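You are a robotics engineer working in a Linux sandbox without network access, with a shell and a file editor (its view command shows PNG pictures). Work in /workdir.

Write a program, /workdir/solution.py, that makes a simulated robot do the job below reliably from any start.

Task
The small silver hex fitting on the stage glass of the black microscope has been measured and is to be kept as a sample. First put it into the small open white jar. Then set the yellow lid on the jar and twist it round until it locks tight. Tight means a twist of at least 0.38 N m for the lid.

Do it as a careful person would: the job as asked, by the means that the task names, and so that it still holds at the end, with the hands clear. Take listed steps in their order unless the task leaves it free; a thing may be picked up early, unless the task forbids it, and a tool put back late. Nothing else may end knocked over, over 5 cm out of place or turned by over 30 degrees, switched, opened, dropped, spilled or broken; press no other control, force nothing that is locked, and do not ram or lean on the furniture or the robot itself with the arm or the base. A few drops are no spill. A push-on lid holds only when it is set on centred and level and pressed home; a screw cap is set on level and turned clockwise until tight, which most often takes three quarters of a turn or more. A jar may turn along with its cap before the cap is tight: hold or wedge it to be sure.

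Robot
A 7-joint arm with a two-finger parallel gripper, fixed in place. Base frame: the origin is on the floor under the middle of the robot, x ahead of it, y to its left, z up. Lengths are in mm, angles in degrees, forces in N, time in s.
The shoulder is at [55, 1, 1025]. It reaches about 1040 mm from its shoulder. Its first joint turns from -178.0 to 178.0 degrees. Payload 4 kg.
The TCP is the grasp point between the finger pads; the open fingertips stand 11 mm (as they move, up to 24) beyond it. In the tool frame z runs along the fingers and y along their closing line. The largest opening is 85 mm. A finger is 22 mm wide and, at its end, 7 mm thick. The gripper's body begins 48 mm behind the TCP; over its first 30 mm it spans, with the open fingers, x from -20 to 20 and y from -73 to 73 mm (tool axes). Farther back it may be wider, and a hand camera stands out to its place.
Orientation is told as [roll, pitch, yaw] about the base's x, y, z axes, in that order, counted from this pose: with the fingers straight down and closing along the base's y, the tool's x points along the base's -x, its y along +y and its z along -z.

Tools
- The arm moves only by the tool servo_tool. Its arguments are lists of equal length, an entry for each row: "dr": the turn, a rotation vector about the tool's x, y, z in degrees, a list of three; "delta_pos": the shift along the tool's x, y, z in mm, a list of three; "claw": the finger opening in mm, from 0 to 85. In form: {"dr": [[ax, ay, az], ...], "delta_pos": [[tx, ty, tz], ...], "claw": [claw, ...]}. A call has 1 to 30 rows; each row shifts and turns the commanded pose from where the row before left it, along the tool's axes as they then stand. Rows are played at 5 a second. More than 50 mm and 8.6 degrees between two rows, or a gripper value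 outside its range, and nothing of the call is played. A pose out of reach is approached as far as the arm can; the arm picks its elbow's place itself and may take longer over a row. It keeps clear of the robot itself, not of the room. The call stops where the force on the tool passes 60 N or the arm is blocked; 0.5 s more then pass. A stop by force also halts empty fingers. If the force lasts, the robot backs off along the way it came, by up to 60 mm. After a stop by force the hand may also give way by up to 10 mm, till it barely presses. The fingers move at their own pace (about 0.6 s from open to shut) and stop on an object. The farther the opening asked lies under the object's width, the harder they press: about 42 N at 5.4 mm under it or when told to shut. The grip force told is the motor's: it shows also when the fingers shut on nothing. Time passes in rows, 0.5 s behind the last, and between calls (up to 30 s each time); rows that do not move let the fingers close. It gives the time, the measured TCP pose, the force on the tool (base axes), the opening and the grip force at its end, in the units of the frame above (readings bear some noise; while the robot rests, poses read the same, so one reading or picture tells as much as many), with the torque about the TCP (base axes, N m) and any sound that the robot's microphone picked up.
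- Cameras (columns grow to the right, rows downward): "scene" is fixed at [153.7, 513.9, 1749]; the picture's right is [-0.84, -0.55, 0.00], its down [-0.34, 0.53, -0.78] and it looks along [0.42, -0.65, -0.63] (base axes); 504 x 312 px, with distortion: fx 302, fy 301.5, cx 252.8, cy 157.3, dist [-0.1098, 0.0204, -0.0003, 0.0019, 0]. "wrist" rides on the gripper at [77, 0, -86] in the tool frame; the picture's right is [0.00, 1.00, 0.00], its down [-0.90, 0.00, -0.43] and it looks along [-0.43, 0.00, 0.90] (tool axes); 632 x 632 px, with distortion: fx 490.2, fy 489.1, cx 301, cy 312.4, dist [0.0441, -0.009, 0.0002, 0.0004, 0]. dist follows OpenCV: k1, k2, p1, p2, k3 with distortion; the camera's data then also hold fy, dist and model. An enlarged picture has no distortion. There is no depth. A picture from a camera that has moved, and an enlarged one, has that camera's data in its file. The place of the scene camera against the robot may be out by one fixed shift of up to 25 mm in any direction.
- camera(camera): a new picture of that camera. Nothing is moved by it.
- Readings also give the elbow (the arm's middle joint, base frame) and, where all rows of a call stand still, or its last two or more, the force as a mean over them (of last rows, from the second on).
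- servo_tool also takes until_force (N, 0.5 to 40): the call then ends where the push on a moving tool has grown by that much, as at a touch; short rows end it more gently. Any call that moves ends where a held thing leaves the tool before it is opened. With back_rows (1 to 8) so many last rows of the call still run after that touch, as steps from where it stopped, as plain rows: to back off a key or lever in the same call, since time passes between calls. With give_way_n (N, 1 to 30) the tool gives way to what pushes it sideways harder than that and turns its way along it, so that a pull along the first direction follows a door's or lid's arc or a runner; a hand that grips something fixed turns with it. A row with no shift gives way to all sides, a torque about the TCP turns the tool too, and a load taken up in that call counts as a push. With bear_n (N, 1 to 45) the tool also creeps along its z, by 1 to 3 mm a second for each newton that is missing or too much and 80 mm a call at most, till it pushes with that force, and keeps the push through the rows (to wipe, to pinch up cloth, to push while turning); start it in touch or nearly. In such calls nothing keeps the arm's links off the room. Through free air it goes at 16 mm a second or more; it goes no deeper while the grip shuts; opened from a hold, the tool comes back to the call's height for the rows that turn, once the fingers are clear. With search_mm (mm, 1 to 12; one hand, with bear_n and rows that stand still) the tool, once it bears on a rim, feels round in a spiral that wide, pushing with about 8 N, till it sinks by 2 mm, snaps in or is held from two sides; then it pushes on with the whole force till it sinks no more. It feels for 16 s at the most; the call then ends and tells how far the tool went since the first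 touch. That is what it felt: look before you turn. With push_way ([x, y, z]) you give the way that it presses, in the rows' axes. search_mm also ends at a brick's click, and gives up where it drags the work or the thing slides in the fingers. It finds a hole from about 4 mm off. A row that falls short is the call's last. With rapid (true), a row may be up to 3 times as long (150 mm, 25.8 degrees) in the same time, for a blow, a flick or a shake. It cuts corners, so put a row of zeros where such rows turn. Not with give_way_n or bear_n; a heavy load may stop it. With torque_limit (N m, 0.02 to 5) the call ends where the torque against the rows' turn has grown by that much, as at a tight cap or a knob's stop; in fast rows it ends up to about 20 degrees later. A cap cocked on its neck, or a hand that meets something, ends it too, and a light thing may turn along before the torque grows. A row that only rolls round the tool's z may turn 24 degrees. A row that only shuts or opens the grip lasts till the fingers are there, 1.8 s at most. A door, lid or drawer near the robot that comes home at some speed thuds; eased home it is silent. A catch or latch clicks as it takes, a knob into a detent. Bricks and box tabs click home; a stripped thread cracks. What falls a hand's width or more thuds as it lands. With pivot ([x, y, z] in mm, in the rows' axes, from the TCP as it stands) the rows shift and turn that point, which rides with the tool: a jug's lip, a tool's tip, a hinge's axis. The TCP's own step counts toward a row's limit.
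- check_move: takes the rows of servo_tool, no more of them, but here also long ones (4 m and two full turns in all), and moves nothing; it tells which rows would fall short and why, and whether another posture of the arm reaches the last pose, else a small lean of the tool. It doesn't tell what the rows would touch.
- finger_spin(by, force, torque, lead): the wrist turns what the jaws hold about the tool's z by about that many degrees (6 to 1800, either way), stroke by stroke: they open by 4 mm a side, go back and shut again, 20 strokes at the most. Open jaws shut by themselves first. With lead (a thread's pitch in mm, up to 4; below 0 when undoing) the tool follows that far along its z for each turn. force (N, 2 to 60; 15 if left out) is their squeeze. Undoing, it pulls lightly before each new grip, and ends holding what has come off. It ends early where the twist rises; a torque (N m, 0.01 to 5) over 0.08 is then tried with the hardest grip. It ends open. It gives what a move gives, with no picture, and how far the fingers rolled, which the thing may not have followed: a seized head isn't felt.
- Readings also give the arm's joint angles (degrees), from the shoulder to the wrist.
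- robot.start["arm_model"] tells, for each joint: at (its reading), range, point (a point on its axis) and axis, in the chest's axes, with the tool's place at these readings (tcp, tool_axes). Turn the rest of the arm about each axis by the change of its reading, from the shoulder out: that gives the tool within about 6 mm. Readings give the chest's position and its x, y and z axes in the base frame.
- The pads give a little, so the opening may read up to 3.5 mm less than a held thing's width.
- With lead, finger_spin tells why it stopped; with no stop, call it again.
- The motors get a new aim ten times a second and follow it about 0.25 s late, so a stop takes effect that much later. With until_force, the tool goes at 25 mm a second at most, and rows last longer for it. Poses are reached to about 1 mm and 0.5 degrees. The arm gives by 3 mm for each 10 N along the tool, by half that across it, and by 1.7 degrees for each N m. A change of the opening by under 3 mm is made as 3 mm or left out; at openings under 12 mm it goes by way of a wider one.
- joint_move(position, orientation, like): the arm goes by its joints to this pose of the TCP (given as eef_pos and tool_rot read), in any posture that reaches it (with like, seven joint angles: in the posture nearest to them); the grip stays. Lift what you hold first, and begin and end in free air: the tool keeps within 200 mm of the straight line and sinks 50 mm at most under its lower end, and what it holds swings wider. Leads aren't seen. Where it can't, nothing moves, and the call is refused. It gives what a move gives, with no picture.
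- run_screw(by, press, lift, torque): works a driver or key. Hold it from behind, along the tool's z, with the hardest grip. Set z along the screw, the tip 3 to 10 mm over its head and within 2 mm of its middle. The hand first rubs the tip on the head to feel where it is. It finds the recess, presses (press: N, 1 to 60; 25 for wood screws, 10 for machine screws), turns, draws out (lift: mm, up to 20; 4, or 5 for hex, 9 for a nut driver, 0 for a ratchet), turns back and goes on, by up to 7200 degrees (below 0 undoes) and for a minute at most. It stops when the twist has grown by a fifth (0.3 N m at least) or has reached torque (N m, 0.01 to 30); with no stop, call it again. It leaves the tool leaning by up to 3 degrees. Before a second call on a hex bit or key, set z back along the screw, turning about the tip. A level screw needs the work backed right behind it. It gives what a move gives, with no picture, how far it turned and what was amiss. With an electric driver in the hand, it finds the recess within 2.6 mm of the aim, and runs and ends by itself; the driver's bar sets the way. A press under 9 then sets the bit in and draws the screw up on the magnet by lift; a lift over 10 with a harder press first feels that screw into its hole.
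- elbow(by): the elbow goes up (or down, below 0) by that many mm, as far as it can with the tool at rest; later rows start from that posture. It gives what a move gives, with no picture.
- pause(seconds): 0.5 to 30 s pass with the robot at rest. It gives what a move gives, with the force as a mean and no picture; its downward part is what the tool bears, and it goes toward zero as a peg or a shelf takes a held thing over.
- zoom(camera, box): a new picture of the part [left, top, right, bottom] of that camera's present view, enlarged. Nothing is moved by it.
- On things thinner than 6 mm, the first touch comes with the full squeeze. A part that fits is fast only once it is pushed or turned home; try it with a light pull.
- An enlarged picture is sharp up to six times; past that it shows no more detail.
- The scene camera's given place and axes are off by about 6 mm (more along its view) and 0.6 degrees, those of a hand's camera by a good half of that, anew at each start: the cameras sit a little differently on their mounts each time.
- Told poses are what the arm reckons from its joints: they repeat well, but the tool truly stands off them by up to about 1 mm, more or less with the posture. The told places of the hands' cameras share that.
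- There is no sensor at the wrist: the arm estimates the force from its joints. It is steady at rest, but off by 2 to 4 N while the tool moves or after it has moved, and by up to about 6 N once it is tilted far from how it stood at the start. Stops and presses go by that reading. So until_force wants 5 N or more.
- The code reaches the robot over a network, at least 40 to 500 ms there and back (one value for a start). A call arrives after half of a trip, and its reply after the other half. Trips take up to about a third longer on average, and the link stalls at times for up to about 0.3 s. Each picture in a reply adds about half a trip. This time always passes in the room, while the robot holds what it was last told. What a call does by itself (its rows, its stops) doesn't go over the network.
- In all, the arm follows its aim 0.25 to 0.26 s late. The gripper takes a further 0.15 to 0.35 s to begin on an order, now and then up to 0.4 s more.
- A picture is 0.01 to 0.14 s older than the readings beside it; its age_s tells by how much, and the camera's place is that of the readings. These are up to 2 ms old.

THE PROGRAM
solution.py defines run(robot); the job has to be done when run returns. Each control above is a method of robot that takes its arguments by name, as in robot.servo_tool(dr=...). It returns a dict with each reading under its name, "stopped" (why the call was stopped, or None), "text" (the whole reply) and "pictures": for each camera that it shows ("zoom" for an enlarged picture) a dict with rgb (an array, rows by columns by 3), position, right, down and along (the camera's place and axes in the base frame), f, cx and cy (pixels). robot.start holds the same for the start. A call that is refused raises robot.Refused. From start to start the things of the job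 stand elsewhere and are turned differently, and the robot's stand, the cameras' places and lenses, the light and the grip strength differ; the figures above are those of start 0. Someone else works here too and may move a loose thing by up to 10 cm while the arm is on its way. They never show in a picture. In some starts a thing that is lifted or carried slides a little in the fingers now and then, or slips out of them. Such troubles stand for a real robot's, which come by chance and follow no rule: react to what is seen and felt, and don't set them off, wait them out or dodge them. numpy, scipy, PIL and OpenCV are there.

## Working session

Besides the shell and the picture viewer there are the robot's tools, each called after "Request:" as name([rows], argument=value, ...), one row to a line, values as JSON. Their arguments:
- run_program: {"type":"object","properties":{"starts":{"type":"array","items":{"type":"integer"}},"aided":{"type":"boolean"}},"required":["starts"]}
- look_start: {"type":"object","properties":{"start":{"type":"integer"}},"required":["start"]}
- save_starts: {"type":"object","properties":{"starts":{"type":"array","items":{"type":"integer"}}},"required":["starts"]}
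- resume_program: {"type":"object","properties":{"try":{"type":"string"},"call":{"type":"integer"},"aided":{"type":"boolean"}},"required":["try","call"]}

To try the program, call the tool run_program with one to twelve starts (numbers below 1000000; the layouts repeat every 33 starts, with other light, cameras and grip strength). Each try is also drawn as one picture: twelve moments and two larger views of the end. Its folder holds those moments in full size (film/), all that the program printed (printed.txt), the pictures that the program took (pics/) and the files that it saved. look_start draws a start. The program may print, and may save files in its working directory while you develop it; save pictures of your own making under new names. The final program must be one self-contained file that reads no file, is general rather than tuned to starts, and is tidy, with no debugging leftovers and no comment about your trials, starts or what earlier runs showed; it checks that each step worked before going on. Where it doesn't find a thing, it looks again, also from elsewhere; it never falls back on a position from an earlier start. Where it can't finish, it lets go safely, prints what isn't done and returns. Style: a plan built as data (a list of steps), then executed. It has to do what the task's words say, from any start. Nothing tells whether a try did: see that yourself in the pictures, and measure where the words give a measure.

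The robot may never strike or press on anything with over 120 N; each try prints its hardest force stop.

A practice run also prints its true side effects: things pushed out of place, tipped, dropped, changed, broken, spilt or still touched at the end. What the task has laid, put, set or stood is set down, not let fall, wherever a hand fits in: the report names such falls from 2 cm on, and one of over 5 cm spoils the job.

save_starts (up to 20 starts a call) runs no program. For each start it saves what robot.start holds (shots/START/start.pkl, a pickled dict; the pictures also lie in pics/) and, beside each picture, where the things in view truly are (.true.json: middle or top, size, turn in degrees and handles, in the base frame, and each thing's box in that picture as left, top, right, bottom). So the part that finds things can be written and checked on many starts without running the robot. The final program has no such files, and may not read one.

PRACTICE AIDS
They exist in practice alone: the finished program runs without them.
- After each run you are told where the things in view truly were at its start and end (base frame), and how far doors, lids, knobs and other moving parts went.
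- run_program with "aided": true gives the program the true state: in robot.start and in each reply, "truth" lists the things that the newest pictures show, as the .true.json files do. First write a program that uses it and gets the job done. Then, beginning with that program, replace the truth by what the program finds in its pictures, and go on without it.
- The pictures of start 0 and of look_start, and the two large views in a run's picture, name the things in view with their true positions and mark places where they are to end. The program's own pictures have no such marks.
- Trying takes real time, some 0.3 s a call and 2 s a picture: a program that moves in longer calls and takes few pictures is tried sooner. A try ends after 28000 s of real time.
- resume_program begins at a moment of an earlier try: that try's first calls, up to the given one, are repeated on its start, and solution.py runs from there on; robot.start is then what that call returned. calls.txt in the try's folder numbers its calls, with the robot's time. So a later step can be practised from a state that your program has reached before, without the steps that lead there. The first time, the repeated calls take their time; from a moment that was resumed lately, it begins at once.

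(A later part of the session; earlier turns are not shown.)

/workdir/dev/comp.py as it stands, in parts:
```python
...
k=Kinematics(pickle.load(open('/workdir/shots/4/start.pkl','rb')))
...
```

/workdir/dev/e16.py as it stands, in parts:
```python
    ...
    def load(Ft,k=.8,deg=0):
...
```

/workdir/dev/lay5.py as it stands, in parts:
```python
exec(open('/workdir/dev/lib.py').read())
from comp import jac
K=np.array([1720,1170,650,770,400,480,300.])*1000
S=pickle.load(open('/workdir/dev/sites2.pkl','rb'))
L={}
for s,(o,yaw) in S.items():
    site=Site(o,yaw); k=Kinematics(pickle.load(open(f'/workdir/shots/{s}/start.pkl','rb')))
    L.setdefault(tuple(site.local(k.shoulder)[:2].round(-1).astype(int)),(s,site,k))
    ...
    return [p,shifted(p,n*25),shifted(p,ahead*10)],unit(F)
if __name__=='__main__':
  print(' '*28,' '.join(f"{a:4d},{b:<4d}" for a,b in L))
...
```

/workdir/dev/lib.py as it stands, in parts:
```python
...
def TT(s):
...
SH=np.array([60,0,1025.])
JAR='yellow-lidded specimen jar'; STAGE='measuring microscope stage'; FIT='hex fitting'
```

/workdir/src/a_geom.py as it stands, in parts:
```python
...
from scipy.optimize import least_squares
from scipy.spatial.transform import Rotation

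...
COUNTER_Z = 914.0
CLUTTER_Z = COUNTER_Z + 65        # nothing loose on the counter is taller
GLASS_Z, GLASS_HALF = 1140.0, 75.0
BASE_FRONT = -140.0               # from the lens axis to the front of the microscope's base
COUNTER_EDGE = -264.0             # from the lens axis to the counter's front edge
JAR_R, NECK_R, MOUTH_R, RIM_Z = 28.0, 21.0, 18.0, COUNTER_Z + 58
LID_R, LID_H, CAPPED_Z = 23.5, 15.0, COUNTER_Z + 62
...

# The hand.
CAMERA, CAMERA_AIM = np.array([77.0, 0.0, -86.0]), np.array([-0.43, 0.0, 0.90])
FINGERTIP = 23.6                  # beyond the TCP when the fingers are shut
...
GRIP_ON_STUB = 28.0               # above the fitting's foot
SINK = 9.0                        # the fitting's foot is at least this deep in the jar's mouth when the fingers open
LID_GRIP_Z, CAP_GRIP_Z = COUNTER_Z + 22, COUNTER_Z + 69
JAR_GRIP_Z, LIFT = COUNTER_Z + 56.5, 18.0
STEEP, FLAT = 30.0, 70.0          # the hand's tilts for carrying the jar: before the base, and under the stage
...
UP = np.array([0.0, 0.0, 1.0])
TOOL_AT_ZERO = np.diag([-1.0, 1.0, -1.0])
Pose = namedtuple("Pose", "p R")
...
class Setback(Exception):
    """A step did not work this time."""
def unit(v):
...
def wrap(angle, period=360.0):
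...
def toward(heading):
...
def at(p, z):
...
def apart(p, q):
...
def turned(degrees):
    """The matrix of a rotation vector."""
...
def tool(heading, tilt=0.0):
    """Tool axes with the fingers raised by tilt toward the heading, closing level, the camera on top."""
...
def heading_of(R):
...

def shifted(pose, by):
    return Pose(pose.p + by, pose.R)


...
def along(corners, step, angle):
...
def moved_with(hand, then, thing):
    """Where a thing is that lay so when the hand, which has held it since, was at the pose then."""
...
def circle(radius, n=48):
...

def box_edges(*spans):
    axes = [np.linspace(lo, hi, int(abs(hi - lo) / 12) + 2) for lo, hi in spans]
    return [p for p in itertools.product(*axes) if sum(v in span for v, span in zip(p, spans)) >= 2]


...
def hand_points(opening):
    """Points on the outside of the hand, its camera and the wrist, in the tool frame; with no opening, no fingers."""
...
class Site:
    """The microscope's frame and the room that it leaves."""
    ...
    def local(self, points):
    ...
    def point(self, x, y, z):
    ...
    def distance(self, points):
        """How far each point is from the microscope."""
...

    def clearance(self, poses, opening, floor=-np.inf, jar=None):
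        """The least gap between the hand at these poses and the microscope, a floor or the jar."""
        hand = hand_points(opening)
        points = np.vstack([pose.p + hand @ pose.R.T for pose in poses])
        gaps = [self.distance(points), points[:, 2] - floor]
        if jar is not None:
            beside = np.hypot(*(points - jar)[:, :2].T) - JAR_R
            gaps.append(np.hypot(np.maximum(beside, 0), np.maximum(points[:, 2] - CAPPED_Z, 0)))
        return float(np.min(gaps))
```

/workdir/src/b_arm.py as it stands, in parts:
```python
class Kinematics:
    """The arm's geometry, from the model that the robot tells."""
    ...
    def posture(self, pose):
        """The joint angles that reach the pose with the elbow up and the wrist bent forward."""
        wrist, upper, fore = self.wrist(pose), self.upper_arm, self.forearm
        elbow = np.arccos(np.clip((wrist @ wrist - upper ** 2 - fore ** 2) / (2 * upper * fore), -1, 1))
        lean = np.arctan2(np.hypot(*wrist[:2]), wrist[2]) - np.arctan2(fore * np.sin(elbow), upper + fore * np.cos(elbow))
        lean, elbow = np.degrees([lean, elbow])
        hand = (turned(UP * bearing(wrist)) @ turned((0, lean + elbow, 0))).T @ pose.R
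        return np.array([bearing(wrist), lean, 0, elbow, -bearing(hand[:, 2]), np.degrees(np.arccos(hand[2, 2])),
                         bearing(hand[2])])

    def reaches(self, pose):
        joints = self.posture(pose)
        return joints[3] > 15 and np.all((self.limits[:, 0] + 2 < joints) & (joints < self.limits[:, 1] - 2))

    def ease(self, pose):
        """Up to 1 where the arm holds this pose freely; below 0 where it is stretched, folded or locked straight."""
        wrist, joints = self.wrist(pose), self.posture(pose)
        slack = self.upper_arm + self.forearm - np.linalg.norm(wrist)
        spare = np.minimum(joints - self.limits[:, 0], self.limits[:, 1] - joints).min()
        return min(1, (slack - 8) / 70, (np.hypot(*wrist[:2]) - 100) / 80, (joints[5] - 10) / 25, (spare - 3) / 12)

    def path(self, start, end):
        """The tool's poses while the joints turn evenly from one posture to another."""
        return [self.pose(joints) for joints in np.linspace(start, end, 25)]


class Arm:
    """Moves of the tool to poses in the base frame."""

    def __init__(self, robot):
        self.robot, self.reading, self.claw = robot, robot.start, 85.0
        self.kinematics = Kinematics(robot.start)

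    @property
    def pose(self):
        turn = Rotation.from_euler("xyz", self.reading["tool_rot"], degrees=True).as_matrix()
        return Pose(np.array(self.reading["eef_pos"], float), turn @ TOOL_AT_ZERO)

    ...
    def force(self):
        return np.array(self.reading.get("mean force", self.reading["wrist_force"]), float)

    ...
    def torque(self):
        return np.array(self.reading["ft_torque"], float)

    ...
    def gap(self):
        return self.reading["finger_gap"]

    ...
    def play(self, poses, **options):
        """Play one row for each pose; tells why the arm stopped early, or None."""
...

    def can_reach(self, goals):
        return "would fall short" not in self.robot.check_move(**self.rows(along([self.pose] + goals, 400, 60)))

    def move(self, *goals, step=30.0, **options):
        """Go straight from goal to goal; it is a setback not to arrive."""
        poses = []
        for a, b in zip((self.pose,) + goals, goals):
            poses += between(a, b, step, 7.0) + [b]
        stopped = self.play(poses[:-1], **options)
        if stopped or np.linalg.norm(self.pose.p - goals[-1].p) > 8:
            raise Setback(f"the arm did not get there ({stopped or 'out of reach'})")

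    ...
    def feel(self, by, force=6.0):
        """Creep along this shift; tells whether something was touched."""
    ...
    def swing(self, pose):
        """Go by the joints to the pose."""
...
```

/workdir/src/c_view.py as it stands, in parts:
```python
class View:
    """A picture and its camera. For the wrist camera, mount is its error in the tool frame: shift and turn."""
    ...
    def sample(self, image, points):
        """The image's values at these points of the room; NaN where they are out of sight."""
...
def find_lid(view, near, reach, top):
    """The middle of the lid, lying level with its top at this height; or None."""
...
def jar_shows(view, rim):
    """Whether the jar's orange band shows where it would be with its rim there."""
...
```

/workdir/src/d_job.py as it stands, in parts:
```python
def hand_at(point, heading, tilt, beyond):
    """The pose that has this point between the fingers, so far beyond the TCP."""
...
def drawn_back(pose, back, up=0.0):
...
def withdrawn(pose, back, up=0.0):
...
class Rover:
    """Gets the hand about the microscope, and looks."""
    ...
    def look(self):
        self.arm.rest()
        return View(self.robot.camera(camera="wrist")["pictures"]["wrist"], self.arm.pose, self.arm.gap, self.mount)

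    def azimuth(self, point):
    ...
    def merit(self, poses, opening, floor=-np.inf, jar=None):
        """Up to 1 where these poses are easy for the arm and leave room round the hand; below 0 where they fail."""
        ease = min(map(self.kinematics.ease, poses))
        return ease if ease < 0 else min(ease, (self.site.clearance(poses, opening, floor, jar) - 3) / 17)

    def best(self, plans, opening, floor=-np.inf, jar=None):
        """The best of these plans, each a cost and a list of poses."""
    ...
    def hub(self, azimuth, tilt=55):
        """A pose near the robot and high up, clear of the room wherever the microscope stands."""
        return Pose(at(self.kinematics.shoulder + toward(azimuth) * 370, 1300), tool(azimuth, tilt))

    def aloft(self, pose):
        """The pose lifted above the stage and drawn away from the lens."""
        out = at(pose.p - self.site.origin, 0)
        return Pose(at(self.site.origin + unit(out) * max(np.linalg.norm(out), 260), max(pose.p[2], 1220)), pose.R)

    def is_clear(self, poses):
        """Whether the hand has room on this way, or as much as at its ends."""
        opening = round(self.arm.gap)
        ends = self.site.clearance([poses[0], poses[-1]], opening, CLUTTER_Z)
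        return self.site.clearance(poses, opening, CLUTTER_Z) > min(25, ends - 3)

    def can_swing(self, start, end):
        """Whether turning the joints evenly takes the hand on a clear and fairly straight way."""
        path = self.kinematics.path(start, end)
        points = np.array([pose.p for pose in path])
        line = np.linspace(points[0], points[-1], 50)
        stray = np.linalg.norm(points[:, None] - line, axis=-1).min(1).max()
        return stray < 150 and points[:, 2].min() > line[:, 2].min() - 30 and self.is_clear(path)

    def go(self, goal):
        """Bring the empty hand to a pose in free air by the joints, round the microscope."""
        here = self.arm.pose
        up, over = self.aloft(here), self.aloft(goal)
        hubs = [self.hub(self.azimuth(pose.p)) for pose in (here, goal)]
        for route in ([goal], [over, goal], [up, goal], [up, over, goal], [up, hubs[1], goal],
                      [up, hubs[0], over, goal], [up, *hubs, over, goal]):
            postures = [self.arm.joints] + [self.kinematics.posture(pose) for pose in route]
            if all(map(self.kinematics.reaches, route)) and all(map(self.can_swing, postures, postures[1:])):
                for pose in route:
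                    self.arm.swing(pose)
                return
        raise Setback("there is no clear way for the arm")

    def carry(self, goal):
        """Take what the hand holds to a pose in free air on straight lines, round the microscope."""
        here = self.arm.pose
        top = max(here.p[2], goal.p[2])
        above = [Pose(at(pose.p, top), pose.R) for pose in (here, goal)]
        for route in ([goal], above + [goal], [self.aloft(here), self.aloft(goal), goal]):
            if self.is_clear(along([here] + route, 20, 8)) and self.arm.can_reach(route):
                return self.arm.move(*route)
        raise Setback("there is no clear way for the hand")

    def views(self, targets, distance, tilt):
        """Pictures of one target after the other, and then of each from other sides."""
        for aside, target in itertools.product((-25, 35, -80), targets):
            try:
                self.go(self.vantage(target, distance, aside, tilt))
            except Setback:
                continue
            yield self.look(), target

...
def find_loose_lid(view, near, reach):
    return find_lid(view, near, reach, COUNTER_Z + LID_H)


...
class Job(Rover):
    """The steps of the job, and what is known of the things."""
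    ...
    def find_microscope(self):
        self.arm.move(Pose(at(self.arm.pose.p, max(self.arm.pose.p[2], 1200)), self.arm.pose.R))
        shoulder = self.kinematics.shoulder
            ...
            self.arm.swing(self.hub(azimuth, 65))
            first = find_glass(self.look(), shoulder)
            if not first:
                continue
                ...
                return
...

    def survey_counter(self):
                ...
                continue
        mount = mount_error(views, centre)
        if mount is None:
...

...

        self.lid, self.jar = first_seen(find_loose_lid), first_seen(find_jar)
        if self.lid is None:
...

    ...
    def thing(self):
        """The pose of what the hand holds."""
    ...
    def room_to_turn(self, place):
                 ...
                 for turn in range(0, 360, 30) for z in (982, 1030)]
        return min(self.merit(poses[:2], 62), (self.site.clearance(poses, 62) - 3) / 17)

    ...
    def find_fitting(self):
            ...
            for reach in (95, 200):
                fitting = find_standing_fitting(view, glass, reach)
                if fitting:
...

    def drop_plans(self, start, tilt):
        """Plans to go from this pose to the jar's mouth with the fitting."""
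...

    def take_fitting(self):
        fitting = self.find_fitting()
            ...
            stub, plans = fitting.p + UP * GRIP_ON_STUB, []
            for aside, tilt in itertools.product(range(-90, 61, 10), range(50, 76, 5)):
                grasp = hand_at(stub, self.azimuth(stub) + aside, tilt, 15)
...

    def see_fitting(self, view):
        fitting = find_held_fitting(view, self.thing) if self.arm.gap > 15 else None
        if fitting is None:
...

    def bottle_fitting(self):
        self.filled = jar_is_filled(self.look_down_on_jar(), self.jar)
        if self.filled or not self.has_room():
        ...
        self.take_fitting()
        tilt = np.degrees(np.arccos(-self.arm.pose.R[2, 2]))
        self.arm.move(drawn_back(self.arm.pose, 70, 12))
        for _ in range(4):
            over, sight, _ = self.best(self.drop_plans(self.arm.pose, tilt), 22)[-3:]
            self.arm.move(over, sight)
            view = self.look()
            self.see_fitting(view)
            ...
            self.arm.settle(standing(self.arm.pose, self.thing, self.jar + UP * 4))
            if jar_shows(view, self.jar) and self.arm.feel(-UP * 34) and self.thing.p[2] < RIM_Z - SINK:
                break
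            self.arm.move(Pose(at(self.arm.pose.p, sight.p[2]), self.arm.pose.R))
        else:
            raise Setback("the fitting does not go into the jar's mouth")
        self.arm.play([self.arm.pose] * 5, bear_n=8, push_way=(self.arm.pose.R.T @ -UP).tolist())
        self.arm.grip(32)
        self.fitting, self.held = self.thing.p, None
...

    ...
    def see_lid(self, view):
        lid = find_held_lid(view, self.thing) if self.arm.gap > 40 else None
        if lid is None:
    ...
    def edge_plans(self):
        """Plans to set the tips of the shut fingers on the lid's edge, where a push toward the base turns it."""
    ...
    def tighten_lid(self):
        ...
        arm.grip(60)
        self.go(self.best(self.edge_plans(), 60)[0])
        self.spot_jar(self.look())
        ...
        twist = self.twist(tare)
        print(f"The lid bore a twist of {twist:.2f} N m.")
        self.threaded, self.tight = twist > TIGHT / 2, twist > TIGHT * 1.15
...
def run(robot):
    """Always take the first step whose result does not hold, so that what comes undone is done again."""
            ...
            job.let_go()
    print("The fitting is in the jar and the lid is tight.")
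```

```bash
cd /workdir && python - <<'E'
import re
def sub(f,a,b,n=1):
    s=open(f).read(); assert s.count(a)>=1,(f,a); open(f,'w').write(s.replace(a,b) if n==0 else s.replace(a,b,n))
A,B,D='src/a_geom.py','src/b_arm.py','src/d_job.py'
sub(A,"# The hand.\n","# The robot.\nMAST, MAST_GAP = (-50.0, 185.0), 140.0        # the mast behind the arm, and how far the elbow keeps from it\n")
sub(A,"COUNTER_Z + 56.5, 18.0","COUNTER_Z + 56.5, 12.0")
sub(B,'''    def reaches(self, pose):
        joints = self.posture(pose)
        return joints[3] > 15 and np.all((self.limits[:, 0] + 2 < joints) & (joints < self.limits[:, 1] - 2))
''','''    def off_mast(self, joints):
        elbow = self.shoulder + toward(joints[0]) * self.upper_arm * np.sin(np.radians(joints[1]))
        return apart(elbow, MAST) - MAST_GAP

    def spare(self, joints):
        return np.minimum(joints - self.limits[:, 0], self.limits[:, 1] - joints).min()

    def reaches(self, pose):
        joints = self.posture(pose)
        return joints[3] > 15 and self.spare(joints) > 2 and self.off_mast(joints) > 0
''')
sub(B,'''        spare = np.minimum(joints - self.limits[:, 0], self.limits[:, 1] - joints).min()
        return min(1, (slack - 8) / 70, (np.hypot(*wrist[:2]) - 100) / 80, (joints[5] - 10) / 25, (spare - 3) / 12)
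''','''        return min(1, (slack - 8) / 70, (np.hypot(*wrist[:2]) - 90) / 90, (joints[5] - 10) / 25,
                   (self.spare(joints) - 3) / 12, self.off_mast(joints) / 30)
''')
sub(D,'''        """A pose near the robot and high up, clear of the room wherever the microscope stands."""
        return Pose(at(self.kinematics.shoulder + toward(azimuth) * 370, 1300), tool(azimuth, tilt))
''','''        """A pose near the robot and high up, clear of the mast, and of the microscope wherever that stands."""
        wrist, R = at(self.kinematics.shoulder + toward(max(azimuth, -10)) * 100, 1450), tool(azimuth, tilt)
        return Pose(wrist + self.kinematics.hand_length * R[:, 2], R)
''')
sub(D,'''        return stray < 150 and points[:, 2].min() > line[:, 2].min() - 30 and self.is_clear(path)
''','''        off_mast = [self.kinematics.off_mast(joints) for joints in np.linspace(start, end, 12)]
        return (stray < 150 and points[:, 2].min() > line[:, 2].min() - 30 and min(off_mast) >= min(0, off_mast[0])
                and self.is_clear(path))
''')
sub(D,"self.go(self.best(self.edge_plans(), 60)[0])","self.go(self.best(self.edge_plans(), 0)[0])")
sub(D,'''            if jar_shows(view, self.jar) and self.arm.feel(-UP * 34) and self.thing.p[2] < RIM_Z - SINK:
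                break
''','''            fingers = (self.arm.pose.p + hand_points(20) @ self.arm.pose.R.T)[:, 2].min()
            if jar_shows(view, self.jar) and not self.arm.feel(UP * (RIM_Z + 2 - fingers)):
                break
''')
sub(D,'''        self.arm.play([self.arm.pose] * 5, bear_n=8, push_way=(self.arm.pose.R.T @ -UP).tolist())
''','')
E
cat > dev/mock.py <<'E'
# mock.py [starts] [seed]: the plan on a kinematic stand-in; tells setbacks and the least clearances
exec(open('/workdir/dev/lib.py').read())
import io,traceback
from multiprocessing import Pool
SITES=pickle.load(open('/workdir/dev/sites2.pkl','rb'))
LAY=pickle.load(open('/workdir/dev/layouts.pkl','rb'))
GRAY=np.full((632,632,3),100,np.uint8)
class Refused(Exception): pass
class World:
    Refused=Refused
    def __init__(w,s,seed):
        w.start=dict(pickle.load(open(f'/workdir/shots/{s}/start.pkl','rb'))); w.K=Kinematics(w.start)
        w.site=Site(*SITES[s]); w.rng=np.random.default_rng(seed*100+s); w.seed=seed
        w.th={'jar':Pose(at(LAY[s]['jar'],RIM_Z),np.eye(3)),'lid':Pose(at(LAY[s]['lid'],COUNTER_Z+7.5),np.eye(3)),'fitting':Pose(at(LAY[s]['fit'],GLASS_Z),np.eye(3))}
        w.home=w.th['jar'].p; w.filled=w.capped=False; w.held=None; w.gap=85.; w.q=np.array(w.start['joint angles'],float); w.pose=w.K.pose(w.q)
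        w.low=(999,''); w.link=(999,''); w.short=[]; w.n=0; w.moved=None; w.first=True
        w.event=w.rng.integers(25,130) if seed else -1
    def where(w): return next(f.name for f in traceback.extract_stack()[::-1] if f.name in vars(Job))
    def visit(w,pose,q=None,free=False):
        if w.held: w.th[w.held]=moved_with(pose,w.pose,w.th[w.held])
        w.pose=pose; w.q=w.K.posture(pose) if q is None else q
        if w.first: return
        c=w.site.clearance([pose],max(1,round(w.gap/5)*5),COUNTER_Z-6)
        if c<w.low[0]: w.low=(round(c),w.where())
        el=w.K.shoulder+w.K.upper_arm*(toward(w.q[0])*np.sin(np.radians(w.q[1]))+UP*np.cos(np.radians(w.q[1])))
        P=np.linspace(el,w.K.wrist(pose)+w.K.shoulder,8); c=w.site.distance(P).min()-65
        over=w.site.local(P)[:,0]>COUNTER_EDGE-60
        if over.any(): c=min(c,(P[over,2]-65-CLUTTER_Z).min()+30)
        if c<w.link[0]: w.link=(round(c),w.where())
        if not w.K.reaches(pose) and w.where() not in w.short: w.short.append(w.where())
    def reply(w,stopped=None):
        w.n+=1
        if w.n>=w.event>0 and not w.moved: w.shove()
        return {'eef_pos':w.pose.p.tolist(),'tool_rot':Rotation.from_matrix(w.pose.R@TOOL_AT_ZERO).as_euler('xyz',degrees=True).tolist(),'joint angles':w.q.tolist(),'wrist_force':[0,0,0],'ft_torque':[0,0,0],'finger_gap':w.gap,'stopped':stopped}
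    def shove(w):
        name=w.rng.choice(['jar','jar','lid','fitting'])
        if name==w.held or name=='lid' and w.capped or name=='fitting' and w.filled or np.linalg.norm(w.th[name].p-w.pose.p)<130: return
        p=w.th[name].p+toward(w.rng.uniform(0,360))*w.rng.uniform(40,100); x,y,z=w.site.local(p)
        if name=='fitting':
            if z>1000 and (abs(x)>100 or abs(y)>190): return
        elif x<COUNTER_EDGE+30 or x>60 or y>480 or w.site.distance(at(p,950))<30 or any(apart(p,t.p)<60 for k,t in w.th.items() if k!=name and k!='fitting' and not w.capped): return
        w.th[name]=Pose(p,w.th[name].R); w.moved=f'{name}->{x:.0f},{y:.0f}'
        if name=='jar': w.home=None
    def blocked(w,pose):
        if not w.held: return w.gap<5 and w.capped and (pose.p+pose.R[:,2]*FINGERTIP)[2]<CAPPED_Z
        t=moved_with(pose,w.pose,w.th[w.held]).p
        if w.held=='jar': x,y,_=w.site.local(t); return t[2]<RIM_Z-.5 or y<170 and x>BASE_FRONT-JAR_R+.5
        if w.held=='lid': return t[2]<(970 if apart(t,w.th['jar'].p)<5 else COUNTER_Z+7)
        return t[2]<COUNTER_Z
    def servo_tool(w,dr,delta_pos,claw,until_force=None,**kw):
        for r,d in zip(dr,delta_pos):
            assert np.linalg.norm(d)<=50 and (np.linalg.norm(r)<=8.6 or np.linalg.norm(r[:2])<.1 and abs(r[2])<=24)
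            pose=Pose(w.pose.p+w.pose.R@d,w.pose.R@turned(r))
            if until_force and w.blocked(pose): return w.reply('touch')
            w.visit(pose)
        c=claw[-1]
        if w.held and c>w.gap:
            t=w.th[w.held].p
            if w.held=='fitting' and apart(t,w.th['jar'].p)<5: w.filled=True
            if w.held=='lid' and apart(t,w.th['jar'].p)<5: w.capped=True
            if w.held=='jar': w.th['jar']=Pose(at(t,RIM_Z),np.eye(3))
            w.held=None
        if not w.held:
            old,w.gap=w.gap,c
            for name,width,off in (('jar',47 if w.capped else 41,0),('lid',47,0),('fitting',20,28)):
                if name=='lid' and w.capped or name=='fitting' and w.filled: continue
                if c<width<old and np.linalg.norm(w.th[name].p+w.th[name].R[:,2]*off-w.pose.p-w.pose.R[:,2]*14)<9: w.held,w.gap=name,width
        return w.reply()
    def joint_move(w,position,orientation,like):
        if w.K.off_mast(np.array(like))<0: raise Refused('mast')
        for q in np.linspace(w.q,like,15): w.visit(w.K.pose(q),q)
        w.visit(Pose(np.array(position),Rotation.from_euler('xyz',orientation,degrees=True).as_matrix()@TOOL_AT_ZERO)); w.first=False
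        return w.reply()
    def check_move(w,dr,delta_pos,claw):
        pose=w.pose
        for r,d in zip(dr,delta_pos):
            pose=Pose(pose.p+pose.R@d,pose.R@turned(r))
            if not w.K.reaches(pose): return {'would fall short':1}
        return {}
    def camera(w,camera):
        R=w.pose.R; a=R@unit(CAMERA_AIM)
        return {'pictures':{'wrist':dict(rgb=GRAY,position=w.pose.p+R@CAMERA,right=R[:,1],down=np.cross(a,R[:,1]),along=a,f=490,cx=301,cy=312)}}
    def sees(w,view,p,r,least=.5):
        P=p+circle(r,12); ok=np.isfinite(view.sample(view.light,P))&((P-view.position)@view.axes[:,2]>0)
        ok&=(w.site.distance(np.linspace(P+UP*3,view.position,40)).min(0)>0)
        return ok.mean()>=least
def one(a):
    s,seed=a; w=World(s,seed); G=globals()
    def near(p,q,reach): return np.abs(p-q)[:2].max()<reach+4
    G['find_glass']=lambda v,sh: w.site if w.sees(v,at(w.site.origin,GLASS_Z),75,.8) else None
    G['mount_error']=lambda vs,c: np.zeros(6) if len(vs)>2 else None
    G['find_jar']=lambda v,n,r: w.th['jar'].p if not w.capped and near(w.th['jar'].p,n,r) and w.sees(v,w.th['jar'].p,20,.4) else None
    def lid(v,n,r,top):
        p=at(w.th['jar'].p,CAPPED_Z-7.5) if w.capped else w.th['lid'].p
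        return p if abs(p[2]+7.5-top)<5 and near(p,n,r) and w.sees(v,p,20) else None
    G['find_lid']=lid
    G['find_standing_fitting']=lambda v,n,r: w.th['fitting'] if not w.filled and abs(w.th['fitting'].p[2]-n[2])<5 and near(w.th['fitting'].p,n,r) and w.sees(v,w.th['fitting'].p+UP*20,5) else None
    G['find_held_fitting']=G['find_held_lid']=lambda v,e: e
    G['jar_shows']=lambda v,rim: apart(rim,w.th['jar'].p)<5
    G['jar_is_filled']=lambda v,rim: w.filled
    Job.twist=lambda j,t: .5
    out=io.StringIO(); t=time.process_time()
    with contextlib.redirect_stdout(out):
        try: run(w)
        except Exception: traceback.print_exc(file=out)
    L=[l for l in out.getvalue().split('\n') if l and not l.startswith('The lid bore')]; ok=L[-1].startswith('The fitting is in')
    off=0 if w.home is None else apart(w.home,w.th['jar'].p)
    c=Counter(L[:-1] if ok else L)
    bad=not ok or off>45 or w.low[0]<3 or w.link[0]<10 or w.short
    return bad,f"{s}/{seed} {'ok' if ok else 'FAIL'} n{w.n} {time.process_time()-t:.0f}s off{off:.0f} hand{w.low} link{w.link} {w.short or ''} {w.moved or ''} "+' | '.join(f'{v}x {k[:110]}' for k,v in c.items())
if __name__=='__main__':
    S=eval(sys.argv[1]) if len(sys.argv)>1 else range(33); seeds=eval(sys.argv[2]) if len(sys.argv)>2 else [0]
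    with Pool() as p: R=p.map(one,[(s,k) for k in seeds for s in S],1)
    for bad,l in R:
        if bad or len(sys.argv)>3: print(l)
    print(sum(b for b,_ in R),'bad of',len(R))
E
nproc; python - <<'E'
exec(open('/workdir/dev/lib.py').read())
sites=pickle.load(open('/workdir/dev/sites2.pkl','rb'))
print(sorted(set(range(33))-set(sites)))
for s in range(33):
    T=TT(s)
    if 'lid' not in T or JAR not in T: print(s,list(T))
E
cat dev/lay5.py | head -20
```

```text
2
[2]
1 ['hex fitting', 'yellow-lidded specimen jar', 'measuring microscope front feed screw', 'measuring microscope power button', 'measuring microscope side feed screw', 'measuring microscope lamp dial', 'measuring microscope stage', 'measuring microscope cross slide']
2 ['hex fitting', 'yellow-lidded specimen jar']
6 ['hex fitting', 'yellow-lidded specimen jar', 'measuring microscope lamp dial', 'measuring microscope front feed screw', 'measuring microscope stage', 'measuring microscope cross slide', 'measuring microscope head', 'fourth counter unit shallow drawer']
12 ['hex fitting', 'yellow-lidded specimen jar', 'measuring microscope front feed screw', 'measuring microscope stage', 'measuring microscope cross slide', 'measuring microscope lamp dial', 'measuring microscope head', 'fourth counter unit shallow drawer', 'measuring microscope focus screw']
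22 ['hex fitting', 'yellow-lidded specimen jar', 'measuring microscope front feed screw', 'measuring microscope lamp dial']
31 ['hex fitting', 'yellow-lidded specimen jar', 'measuring microscope lamp dial', 'measuring microscope stage', 'measuring microscope front feed screw', 'measuring microscope cross slide', 'measuring microscope head', 'fourth counter unit shallow drawer', 'third counter unit shallow drawer']
exec(open('/workdir/dev/lib.py').read())
from comp import jac
K=np.array([1720,1170,650,770,400,480,300.])*1000
S=pickle.load(open('/workdir/dev/sites2.pkl','rb'))
L={}
for s,(o,yaw) in S.items():
    site=Site(o,yaw); k=Kinematics(pickle.load(open(f'/workdir/shots/{s}/start.pkl','rb')))
    L.setdefault(tuple(site.local(k.shoulder)[:2].round(-1).astype(int)),(s,site,k))
def comp(k,pose,q=None):
    J=jac(k,k.posture(pose) if q is None else q)[:3]; z=pose.R[:,2]
    return J@np.diag(1/K)@J.T+0.07*np.eye(3)+0.3*np.outer(z,z)
def contact(site,jar,face,al,sl,gam,flip=1):
    h=site.yaw+face; out,ahead=toward(h-al),toward(h-al-90)
    s,c=np.sin(np.radians(sl)),np.cos(np.radians(sl)); n,slope=out*s+UP*c,out*c-UP*s
    if gam is None:
        x=-ahead*flip; R=np.column_stack([x,np.cross(-n,x),-n]); cp=np.array([0,0,23.6])
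    else:
        z=ahead*np.cos(np.radians(gam))+slope*np.sin(np.radians(gam)); R=np.column_stack([n,np.cross(z,n),z]); cp=np.array([-11,0,9])
    p=Pose(site.point(*jar,CAPPED_Z)+LID_R*out-R@cp,R)
    F=toward(h-90)*16+toward(h)*34+UP*40
```

```bash
cd /workdir && python - <<'E'
exec(open('/workdir/dev/lib.py').read())
sites=pickle.load(open('/workdir/dev/sites2.pkl','rb'))
st=pickle.load(open('shots/2/start.pkl','rb')); v=View(st['pictures']['scene'])
# layout 2: same stand as 17/25
print(sites[17],sites[25])
sites[2]=(np.array([304.,-700,0]),-45); sites[2]=sites[25]
pickle.dump(sites,open('dev/sites2.pkl','wb'))
LAY={}
for s in range(33):
    T=TT(s); S=Site(*sites[s])
    if 'lid' in T: lid=np.array(T['lid']['centre'])
    else:
        v=View(pickle.load(open(f'shots/{s}/start.pkl','rb'))['pictures']['scene'])
        lid=find_lid(v,S.point(-150,450,914),250,929)
        if lid is None: lid=S.point(-200,480,921); print('guess',s)
    LAY[s]=dict(jar=np.array(T[JAR]['centre']),fit=np.array(T[FIT]['centre']),lid=lid)
    print(s,'sh',S.local(SH)[:2].round(),'jar',S.local(LAY[s]['jar'])[:2].round(),'lid',S.local(lid)[:2].round(),'fit',S.local(LAY[s]['fit'])[:2].round())
pickle.dump(LAY,open('dev/layouts.pkl','wb'))
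E
time python dev/mock.py "range(33)" "[0]" all
```

```text
(array([ 344.8, -630. ,    0. ]), -45) (array([ 302.76, -716.53,    0.  ]), -45)
0 sh [-630.  201.] jar [-211.  345.] lid [-140.  421.] fit [-22. -34.]
1 sh [-598.  209.] jar [-178.  218.] lid [-206.  410.] fit [11. 41.]
guess 2
2 sh [-678.  335.] jar [-80. 252.] lid [-200.  480.] fit [19. 17.]
3 sh [-529.  152.] jar [-114.  329.] lid [-222.  422.] fit [ 40. -42.]
4 sh [-680.  251.] jar [ -2. 382.] lid [-190.  507.] fit [ 3. 42.]
5 sh [-680.  251.] jar [ 29. 285.] lid [-190.  507.] fit [-34.  49.]
6 sh [-630.  201.] jar [-55. 490.] lid [-198.  530.] fit [-9. -7.]
7 sh [-530.  -49.] jar [-181.  418.] lid [-95. 421.] fit [ 49. -12.]
8 sh [-630.  301.] jar [  1. 463.] lid [-190.  464.] fit [20.  3.]
9 sh [-630.  201.] jar [-169.  340.] lid [-190.  523.] fit [-57. -51.]
10 sh [-630.  251.] jar [-30. 320.] lid [-124.  421.] fit [ -4. -17.]
11 sh [-580.  251.] jar [ -9. 490.] lid [-190.  519.] fit [-45.  55.]
guess 12
12 sh [-630.  -49.] jar [-186.  227.] lid [-200.  480.] fit [ 15. -32.]
13 sh [-680.  251.] jar [-209.  476.] lid [-113.  421.] fit [-47.  56.]
14 sh [-530.  351.] jar [  6. 268.] lid [-190.  463.] fit [-1. 29.]
15 sh [-680.  251.] jar [-73. 296.] lid [-138.  421.] fit [-12.  49.]
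16 sh [-680.  251.] jar [ 24. 215.] lid [-153.  421.] fit [36. 22.]
17 sh [-647.  244.] jar [-70. 373.] lid [-245.  422.] fit [33. -8.]
18 sh [-680.  251.] jar [-50. 369.] lid [-190.  484.] fit [ 22. -15.]
19 sh [-795.  250.] jar [-88. 214.] lid [-238.  427.] fit [37.  2.]
20 sh [-548.  508.] jar [-27. 235.] lid [-190.  491.] fit [-33.  42.]
21 sh [-547.  308.] jar [-61. 314.] lid [-145.  421.] fit [48. -8.]
guess 22
22 sh [-488.  394.] jar [ 82. 240.] lid [-200.  480.] fit [-38. -53.]
23 sh [-680.  251.] jar [-235.  204.] lid [-190.  390.] fit [-4. 60.]
24 sh [-580.  301.] jar [-112.  320.] lid [-138.  421.] fit [36. 54.]
25 sh [-678.  335.] jar [-106.  228.] lid [-171.  444.] fit [59. -4.]
26 sh [-630.  301.] jar [-184.  201.] lid [-219.  421.] fit [34. 33.]
27 sh [-630.  251.] jar [-72. 380.] lid [-148.  421.] fit [-26. -52.]
28 sh [-680.  201.] jar [-109.  335.] lid [-167.  421.] fit [-37.  54.]
29 sh [-498.  458.] jar [ 28. 251.] lid [-190.  381.] fit [ 31. -14.]
30 sh [-630.  251.] jar [-154.  219.] lid [-130.  421.] fit [14. -7.]
guess 31
31 sh [-580.  201.] jar [-171.  428.] lid [-200.  480.] fit [-20.  35.]
32 sh [-630.  251.] jar [-215.  605.] lid [-190.  485.] fit [-48.  23.]
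0/0 ok n101 3s off0 hand(6, 'release') link(125, 'tighten_lid')   
1/0 FAIL n118 4s off133 hand(0, 'let_go') link(67, 'take_jar')   1x put the fitting into the jar: there is no room for the hand | 5x put the fitting into the jar: the fitting is not to be seen | 1x Not done: put the fitting into the jar; set the lid on the jar; run the lid down its thread; wedge the jar; tw
2/0 ok n124 5s off0 hand(6, 'set_jar_down') link(67, 'take_jar')   
3/0 FAIL n86 4s off0 hand(33, 'find_fitting') link(162, 'find_fitting')   6x put the fitting into the jar: there is no clear way for the arm | 1x Not done: put the fitting into the jar; set the lid on the jar; run the lid down its thread; wedge the jar; tw
4/0 ok n118 4s off0 hand(6, 'release') link(67, 'take_jar')   
5/0 ok n118 5s off0 hand(6, 'release') link(67, 'take_jar')   
6/0 ok n117 5s off0 hand(6, 'release') link(67, 'take_jar')   
7/0 FAIL n93 3s off0 hand(39, 'look_down_on_jar') link(142, 'survey_counter')   6x put the fitting into the jar: there is no room for the hand | 1x Not done: put the fitting into the jar; set the lid on the jar; run the lid down its thread; wedge the jar; tw
8/0 ok n117 5s off0 hand(6, 'release') link(67, 'take_jar')   
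9/0 ok n101 3s off0 hand(6, 'release') link(103, 'take_fitting')   
10/0 FAIL n51 2s off0 hand(30, 'let_go') link(160, 'look_down_on_jar')   6x put the fitting into the jar: the fitting is not to be seen | 1x Not done: put the fitting into the jar; set the lid on the jar; run the lid down its thread; wedge the jar; tw
11/0 ok n103 3s off0 hand(6, 'release') link(125, 'tighten_lid')   
12/0 FAIL n116 5s off83 hand(25, 'survey_counter') link(172, 'look_down_on_jar')   6x put the fitting into the jar: there is no clear way for the arm | 1x Not done: put the fitting into the jar; set the lid on the jar; run the lid down its thread; wedge the jar; tw
13/0 ok n103 3s off0 hand(6, 'release') link(125, 'tighten_lid')   
14/0 ok n119 4s off0 hand(5, 'set_jar_down') link(67, 'take_jar')   
15/0 ok n117 5s off0 hand(6, 'release') link(67, 'take_jar')   
16/0 ok n137 8s off35 hand(6, 'release') link(67, 'take_jar') ['let_go', 'take_jar', 'release']  5x make room round the jar: there is no clear way for the arm
17/0 ok n105 4s off0 hand(6, 'set_jar_down') link(88, 'bottle_fitting')   
18/0 ok n119 5s off0 hand(3, 'take_fitting') link(67, 'take_jar')   
19/0 ok n128 4s off6 hand(6, 'take_fitting') link(67, 'take_jar')   
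20/0 ok n117 5s off20 hand(6, 'set_jar_down') link(67, 'take_jar')   
21/0 FAIL n118 4s off21 hand(0, 'let_go') link(39, 'release')   1x put the fitting into the jar: there is no room for the hand | 5x put the fitting into the jar: the fitting is not to be seen | 1x Not done: put the fitting into the jar; set the lid on the jar; run the lid down its thread; wedge the jar; tw
22/0 FAIL n46 6s off0 hand(70, 'survey_counter') link(228, 'survey_counter') ['let_go', 'take_jar', 'release']  6x make room round the jar: there is no clear way for the arm | 1x Not done: make room round the jar; put the fitting into the jar; set the lid on the jar; run the lid down its 
23/0 ok n101 3s off21 hand(6, 'release') link(125, 'tighten_lid')   
24/0 ok n103 4s off0 hand(6, 'release') link(123, 'run_lid_down')   
25/0 ok n124 5s off20 hand(6, 'set_jar_down') link(67, 'take_jar')   
26/0 ok n115 6s off19 hand(6, 'release') link(125, 'tighten_lid')   
27/0 ok n103 3s off0 hand(6, 'release') link(111, 'bottle_fitting')   
28/0 ok n107 4s off0 hand(5, 'set_jar_down') link(125, 'tighten_lid')   1x put the fitting into the jar: there is no clear way for the arm
29/0 FAIL n124 5s off125 hand(9, 'take_fitting') link(41, 'release')   1x put the fitting into the jar: there is no room for the hand | 5x put the fitting into the jar: the fitting is not to be seen | 1x Not done: put the fitting into the jar; set the lid on the jar; run the lid down its thread; wedge the jar; tw
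30/0 ok n116 6s off1 hand(6, 'release') link(67, 'take_jar')   
31/0 ok n103 3s off0 hand(6, 'release') link(125, 'tighten_lid')   
32/0 ok n103 4s off0 hand(6, 'release') link(125, 'tighten_lid')   Traceback (most recent call last):
  File "/workdir/dev/mock.py", line 116, in <module>
    print(sum(b for b,_ in R),'bad of',len(R))
          ~~~^^^^^^^^^^^^^^^^
TypeError: unsupported operand type(s) for +: 'int' and 'list'

real	1m14.173s
user	2m9.397s
sys	0m12.886s
```

```bash
cd /workdir && cp -r src dev/src_v3 && python - <<'E'
import re
def sub(f,a,b,n=1):
    s=open(f).read(); assert s.count(a)>=1,(f,a); open(f,'w').write(s.replace(a,b) if n==0 else s.replace(a,b,n))
def cut(f,a,b,new):
    s=open(f).read(); i=s.index(a); j=s.index(b,i) if b else len(s); open(f,'w').write(s[:i]+new+s[j:])
A,B,D='src/a_geom.py','src/b_arm.py','src/d_job.py'
sub(A,"from scipy.spatial.transform","from scipy.sparse.csgraph import dijkstra\nfrom scipy.spatial.transform")
cut(A,"    def clearance(self",None,'''    def clearance(self, poses, opening, floor=-np.inf, jar=None):
        """For each of these poses, the gap between the hand and the microscope, a floor or the jar."""
        points = np.array([pose.p + hand_points(opening) @ pose.R.T for pose in poses])
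        gaps = [self.distance(points), points[..., 2] - floor]
        if jar is not None:
            beside = np.linalg.norm((points - jar)[..., :2], axis=-1) - JAR_R
            gaps.append(np.hypot(np.maximum(beside, 0), np.maximum(points[..., 2] - CAPPED_Z, 0)))
        return np.min(gaps, axis=(0, 2))
''')
sub(A,'''def box_edges(''','''def cheapest_chain(costs, passable):
    """The cheapest chain of passable links from the first node to the last, without the first; or None."""
    passable = functools.cache(passable)
    while True:
        _, before = dijkstra(costs, indices=0, return_predecessors=True)
        chain = [len(costs) - 1]
        while before[chain[0]] >= 0:
            chain.insert(0, before[chain[0]])
        if len(chain) == 1:
            return None
        links = list(zip(chain, chain[1:]))
        blocked = next((link for link in links[-1:] + links if not passable(*link)), None)
        if blocked is None:
            return chain[1:]
        costs[blocked] = np.inf


def box_edges(''')
sub(D,"(self.site.clearance(poses, opening, floor, jar) - 3) / 17)","(self.site.clearance(poses, opening, floor, jar).min() - 3) / 17)")
sub(D,"(self.site.clearance(poses, 62) - 3) / 17","(self.site.clearance(poses, 62).min() - 3) / 17")
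cut(D,"    def aloft(","    def views(",'''    def is_clear(self, poses):
        """Whether the hand has room on this way; near its ends, about as much as there will do."""
        gaps = self.site.clearance(poses, round(self.arm.gap), CLUTTER_Z)
        gone = np.linspace(0, np.linalg.norm(poses[-1].p - poses[0].p), len(poses))
        return np.all(gaps > np.minimum(25, np.minimum(gaps[0] + 0.08 * gone, gaps[-1] + 0.08 * gone[::-1]) - 3))

    def can_swing(self, start, end):
        """Whether turning the joints evenly takes the hand on a clear and fairly straight way."""
        postures = np.linspace(start, end, 25)
        path = [self.kinematics.pose(joints) for joints in postures]
        points = np.array([pose.p for pose in path])
        line = np.linspace(points[0], points[-1], 50)
        stray = np.linalg.norm(points[:, None] - line, axis=-1).min(1).max()
        off_mast = [self.kinematics.off_mast(joints) for joints in postures]
        return (stray < 150 and points[:, 2].min() > line[:, 2].min() - 30 and min(off_mast) >= min(0, off_mast[0])
                and self.is_clear(path))

    def can_move(self, start, end):
        """Whether the straight way between two poses is clear, and easy for the arm."""
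        path = along([start, end], 20, 7)
        postures = [self.kinematics.posture(pose) for pose in [start] + path]
        return (min(map(self.kinematics.ease, path)) > 0 and abs(np.diff(postures, axis=0)).max() < 25
                and self.is_clear([start] + path))

    def waypoints(self, goal, tilts, nearest):
        """The present pose, poses in free air with these tilts and no nearer than this to the robot, and the goal."""
        ends = self.arm.pose, goal
        poses = [withdrawn(end, back, up) for end in ends for back, up in ((0, 70), (0, 200), (70, 0), (140, 50))]
        for x, y, z in itertools.product((nearest, -180), (-40, 160, 340), (1060, 1240)):
            place = self.site.point(x, y, z)
            poses += [Pose(place, tool(self.azimuth(place) + turn, tilt)) for tilt in tilts for turn in (-90, -45, 0, 60)]
        return [ends[0], *(pose for pose in poses if self.merit([pose], 85, CLUTTER_Z) > 0.3), goal]

    def route(self, poses, passable):
        """The cheapest way by some of these poses from the first to the last."""
        joints = np.array([self.arm.joints] + [self.kinematics.posture(pose) for pose in poses[1:]])
        points = np.array([pose.p for pose in poses])
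        costs = 40 + abs(joints[:, None] - joints).max(-1) + 0.3 * np.linalg.norm(points[:, None] - points, axis=-1)
        chain = cheapest_chain(costs, lambda a, b: passable(poses[a], poses[b], joints[a], joints[b]))
        if chain is None:
            raise Setback("there is no clear way for the arm")
        return [poses[k] for k in chain]

    def go(self, goal):
        """Bring the empty hand to a pose in free air by the joints, round the microscope."""
        poses = self.waypoints(goal, (10, 50), -340)
        for pose in self.route(poses, lambda _, __, start, end: self.can_swing(start, end)):
            self.arm.swing(pose)

    def carry(self, goal):
        """Take what the hand holds to a pose in free air on straight lines, round the microscope."""
        poses = self.waypoints(goal, [tilt_of(goal.R)], COUNTER_EDGE + 20)
        self.arm.move(*self.route(poses, lambda start, end, *_: self.can_move(start, end)))

''')
sub(A,"def shifted(","def tilt_of(R):\n    return float(np.degrees(np.arccos(np.clip(-R[2, 2], -1, 1))))\n\n\ndef shifted(")
cut(B,"    def path(self","class Arm","")
s=open(B).read().replace("/ 30)\n\nclass Arm","/ 30)\n\n\nclass Arm"); open(B,'w').write(s)
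cut(B,"    def can_reach(","    def move(","")
cut(D,"    def drop_plans(","    def take_fitting(",'''    def drop_plans(self, R):
        """Plans to bring the fitting, held with these tool axes, to the jar's mouth, having seen it from behind."""
        for turn in range(-180, 180, 10):
            mouth = hand_at(self.jar + UP * (GRIP_ON_STUB - SINK), heading_of(R) + turn, tilt_of(R), 15)
            sight = drawn_back(mouth, 90, 40)
            overhang = max(0, COUNTER_EDGE + 40 - self.site.local(sight.p)[0])
            yield 0.003 * abs(turn) + 0.01 * overhang, [sight, mouth]

''')
sub(D,"range(-90, 61, 10), range(50, 76, 5)","range(-120, 81, 10), range(50, 76, 5)")
sub(D,'''        tilt = np.degrees(np.arccos(-self.arm.pose.R[2, 2]))
''','')
sub(D,'''            over, sight, _ = self.best(self.drop_plans(self.arm.pose, tilt), 22)[-3:]
            self.arm.move(over, sight)
''','''            sight, _ = self.best(self.drop_plans(self.arm.pose.R), 22)
            self.carry(sight)
''')
sub('dev/mock.py',"COUNTER_Z-6)\n","COUNTER_Z-6).min()\n")
sub('dev/mock.py',"or w.short\n","or bool(w.short)\n")
sub('dev/mock.py',"bad=not ok or","bad=not ok or len(L)>1+bool(w.moved) or")
E
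time python dev/mock.py "range(33)" "[0]"
```

```text
3/0 FAIL n132 10s off0 hand(0, 'let_go') link(53, 'look_down_on_jar')   1x put the fitting into the jar: there is no clear way for the arm | 5x put the fitting into the jar: the fitting is not to be seen | 1x Not done: put the fitting into the jar; set the lid on the jar; run the lid down its thread; wedge the jar; tw
7/0 FAIL n93 4s off0 hand(39, 'look_down_on_jar') link(142, 'survey_counter')   6x put the fitting into the jar: there is no room for the hand | 1x Not done: put the fitting into the jar; set the lid on the jar; run the lid down its thread; wedge the jar; tw
12/0 FAIL n151 9s off83 hand(8, 'release') link(34, 'bottle_fitting') ['take_lid', 'let_go']  6x set the lid on the jar: there is no clear way for the arm | 1x Not done: set the lid on the jar; run the lid down its thread; wedge the jar; twist the lid tight; put the jar
22/0 FAIL n46 9s off0 hand(64, 'survey_counter') link(210, 'survey_counter') ['let_go', 'take_jar', 'release']  6x make room round the jar: there is no clear way for the arm | 1x Not done: make room round the jar; put the fitting into the jar; set the lid on the jar; run the lid down its 
4 bad of 33
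real	1m43.746s
user	3m6.277s
sys	0m14.884s
```

```bash
cd /workdir && cat > dev/mv.py <<'E'
import sys; sys.argv=[sys.argv[0]]+sys.argv[1:]
exec(open('/workdir/dev/mock.py').read().split("if __name__")[0])
ATTEMPTS=int(sys.argv[3]) if len(sys.argv)>3 else 1
def show(j,p): return f"{j.site.local(p.p).round()} h{wrap(heading_of(p.R)-j.site.yaw):.0f} t{tilt_of(p.R):.0f} q{j.kinematics.posture(p).round()} e{j.kinematics.ease(p):.2f} c{j.site.clearance([p],round(j.arm.gap))[0]:.0f}"
r0=Rover.route
def route(j,poses,passable):
    try: r=r0(j,poses,passable)
    except Setback:
        print('NO ROUTE',j.robot.where(),len(poses),'\n from',show(j,poses[0]),'\n to',show(j,poses[-1]),file=sys.stderr); raise
    if 'v' in sys.argv: print(j.robot.where(),*[show(j,p) for p in r],sep='\n   ',file=sys.stderr)
    return r
Rover.route=route
b0=Rover.best
def best(j,plans,opening,floor=-np.inf,jar=None):
    plans=list(plans)
    try: return b0(j,plans,opening,floor,jar)
    except Setback:
        R=sorted(((min(min(map(j.kinematics.ease,P)),(j.site.clearance(P,opening,floor,jar).min()-3)/17),i) for i,(c,P) in enumerate(plans)),reverse=True)[:2]
        print('NO ROOM',j.robot.where(),file=sys.stderr)
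        for m,i in R: print(' merit',round(m,2),*[show(j,p) for p in plans[i][1]],sep='\n   ',file=sys.stderr)
        raise
Rover.best=best
print(one((int(sys.argv[1]),int(sys.argv[2])))[1])
E
for s in 3 7 12 22; do python dev/mv.py $s 0 2>&1 | cut -c1-200; done
```

```text
NO ROUTE bottle_fitting 29 
 from [ -32.  -85. 1198.] h31 t65 q[-56.  22.   0.  84. -66.  81. 103.] e1.00 c39 
 to [-183.  407. 1037.] h-49 t65 q[  71.   36.    0.   93.   52.   95. -137.] e1.00 c181
NO ROUTE let_go 27 
 from [ -32.  -85. 1198.] h31 t65 q[-56.  22.   0.  84. -66.  81. 103.] e1.00 c39 
 to [ -97.  423. 1023.] h31 t65 q[  33.   12.    0.  141.  177.   39. -179.] e-0.55 c120
3/0 FAIL n42 4s off0 hand(0, 'let_go') link(57, 'release')   1x put the fitting into the jar: there is no clear way for the arm | 1x Not done: put the fitting into the jar; set the lid on the jar; run
NO ROOM take_fitting
 merit
   -0.08
   [ -14. -139. 1207.] h64 t55 q[-38.  28.   0.  64. -54.  99.  99.] e1.00 c10
   [  21.  -68. 1182.] h64 t55 q[-29.  27.   0.  70. -55.  88.  98.] e1.00 c8
   [  44.  -23. 1189.] h64 t55 q[-24.  27.   0.  69. -55.  84.  93.] e1.00 c2
   [  44.  -23. 1177.] h64 t55 q[-24.  27.   0.  71. -56.  83.  95.] e1.00 c3
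 merit
   -0.13
   [ -71.  -92. 1202.] h34 t75 q[-45.   4.   0. 117. -83.  73. 119.] e1.00 c25
   [  -5.  -48. 1177.] h34 t75 q[-31.   9.   0. 117. -92.  61. 123.] e1.00 c6
   [  37.  -20. 1184.] h34 t75 q[-23.  11.   0. 112. -95.  54. 121.] e1.00 c3
   [  37.  -20. 1172.] h34 t75 q[-23.  12.   0. 113. -97.  55. 123.] e1.00 c1
7/0 FAIL n38 2s off0 hand(45, 'survey_counter') link(142, 'survey_counter')   1x put the fitting into the jar: there is no room for the hand | 1x Not done: put the fitting into the jar; set the lid on
NO ROUTE set_lid_on 18 
 from [-200.  480. 1030.] h51 t0 q[ 51.  65.   0.   0.  -0. 115.   0.] e-0.42 c220 
 to [-216.  273. 1030.] h54 t0 q[38. 31.  0. 68. -0. 81. 16.] e1.00 c53
NO ROUTE let_go 16 
 from [-200.  480. 1030.] h51 t0 q[ 51.  65.   0.   0.  -0. 115.   0.] e-0.42 c220 
 to [-190.  430. 1004.] h51 t0 q[47. 54.  0. 29. -0. 97.  3.] e0.22 c169
12/0 FAIL n91 5s off83 hand(8, 'let_go') link(34, 'bottle_fitting') ['take_lid', 'let_go']  1x set the lid on the jar: there is no clear way for the arm | 1x Not done: set the lid on the jar; run the 
NO ROUTE take_jar 61 
 from [-127.  351. 1098.] h-109 t0 q[  83.    7.    0.   89.   -0.   84. -102.] e1.00 c73 
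 to [  94.  308. 1046.] h-100 t70 q[ 108.   59.    0.   47.   62.  109. -116.] e0.43 c78
22/0 FAIL n26 2s off0 hand(64, 'survey_counter') link(210, 'survey_counter')   1x make room round the jar: there is no clear way for the arm | 1x Not done: make room round the jar; put the fitting int
```

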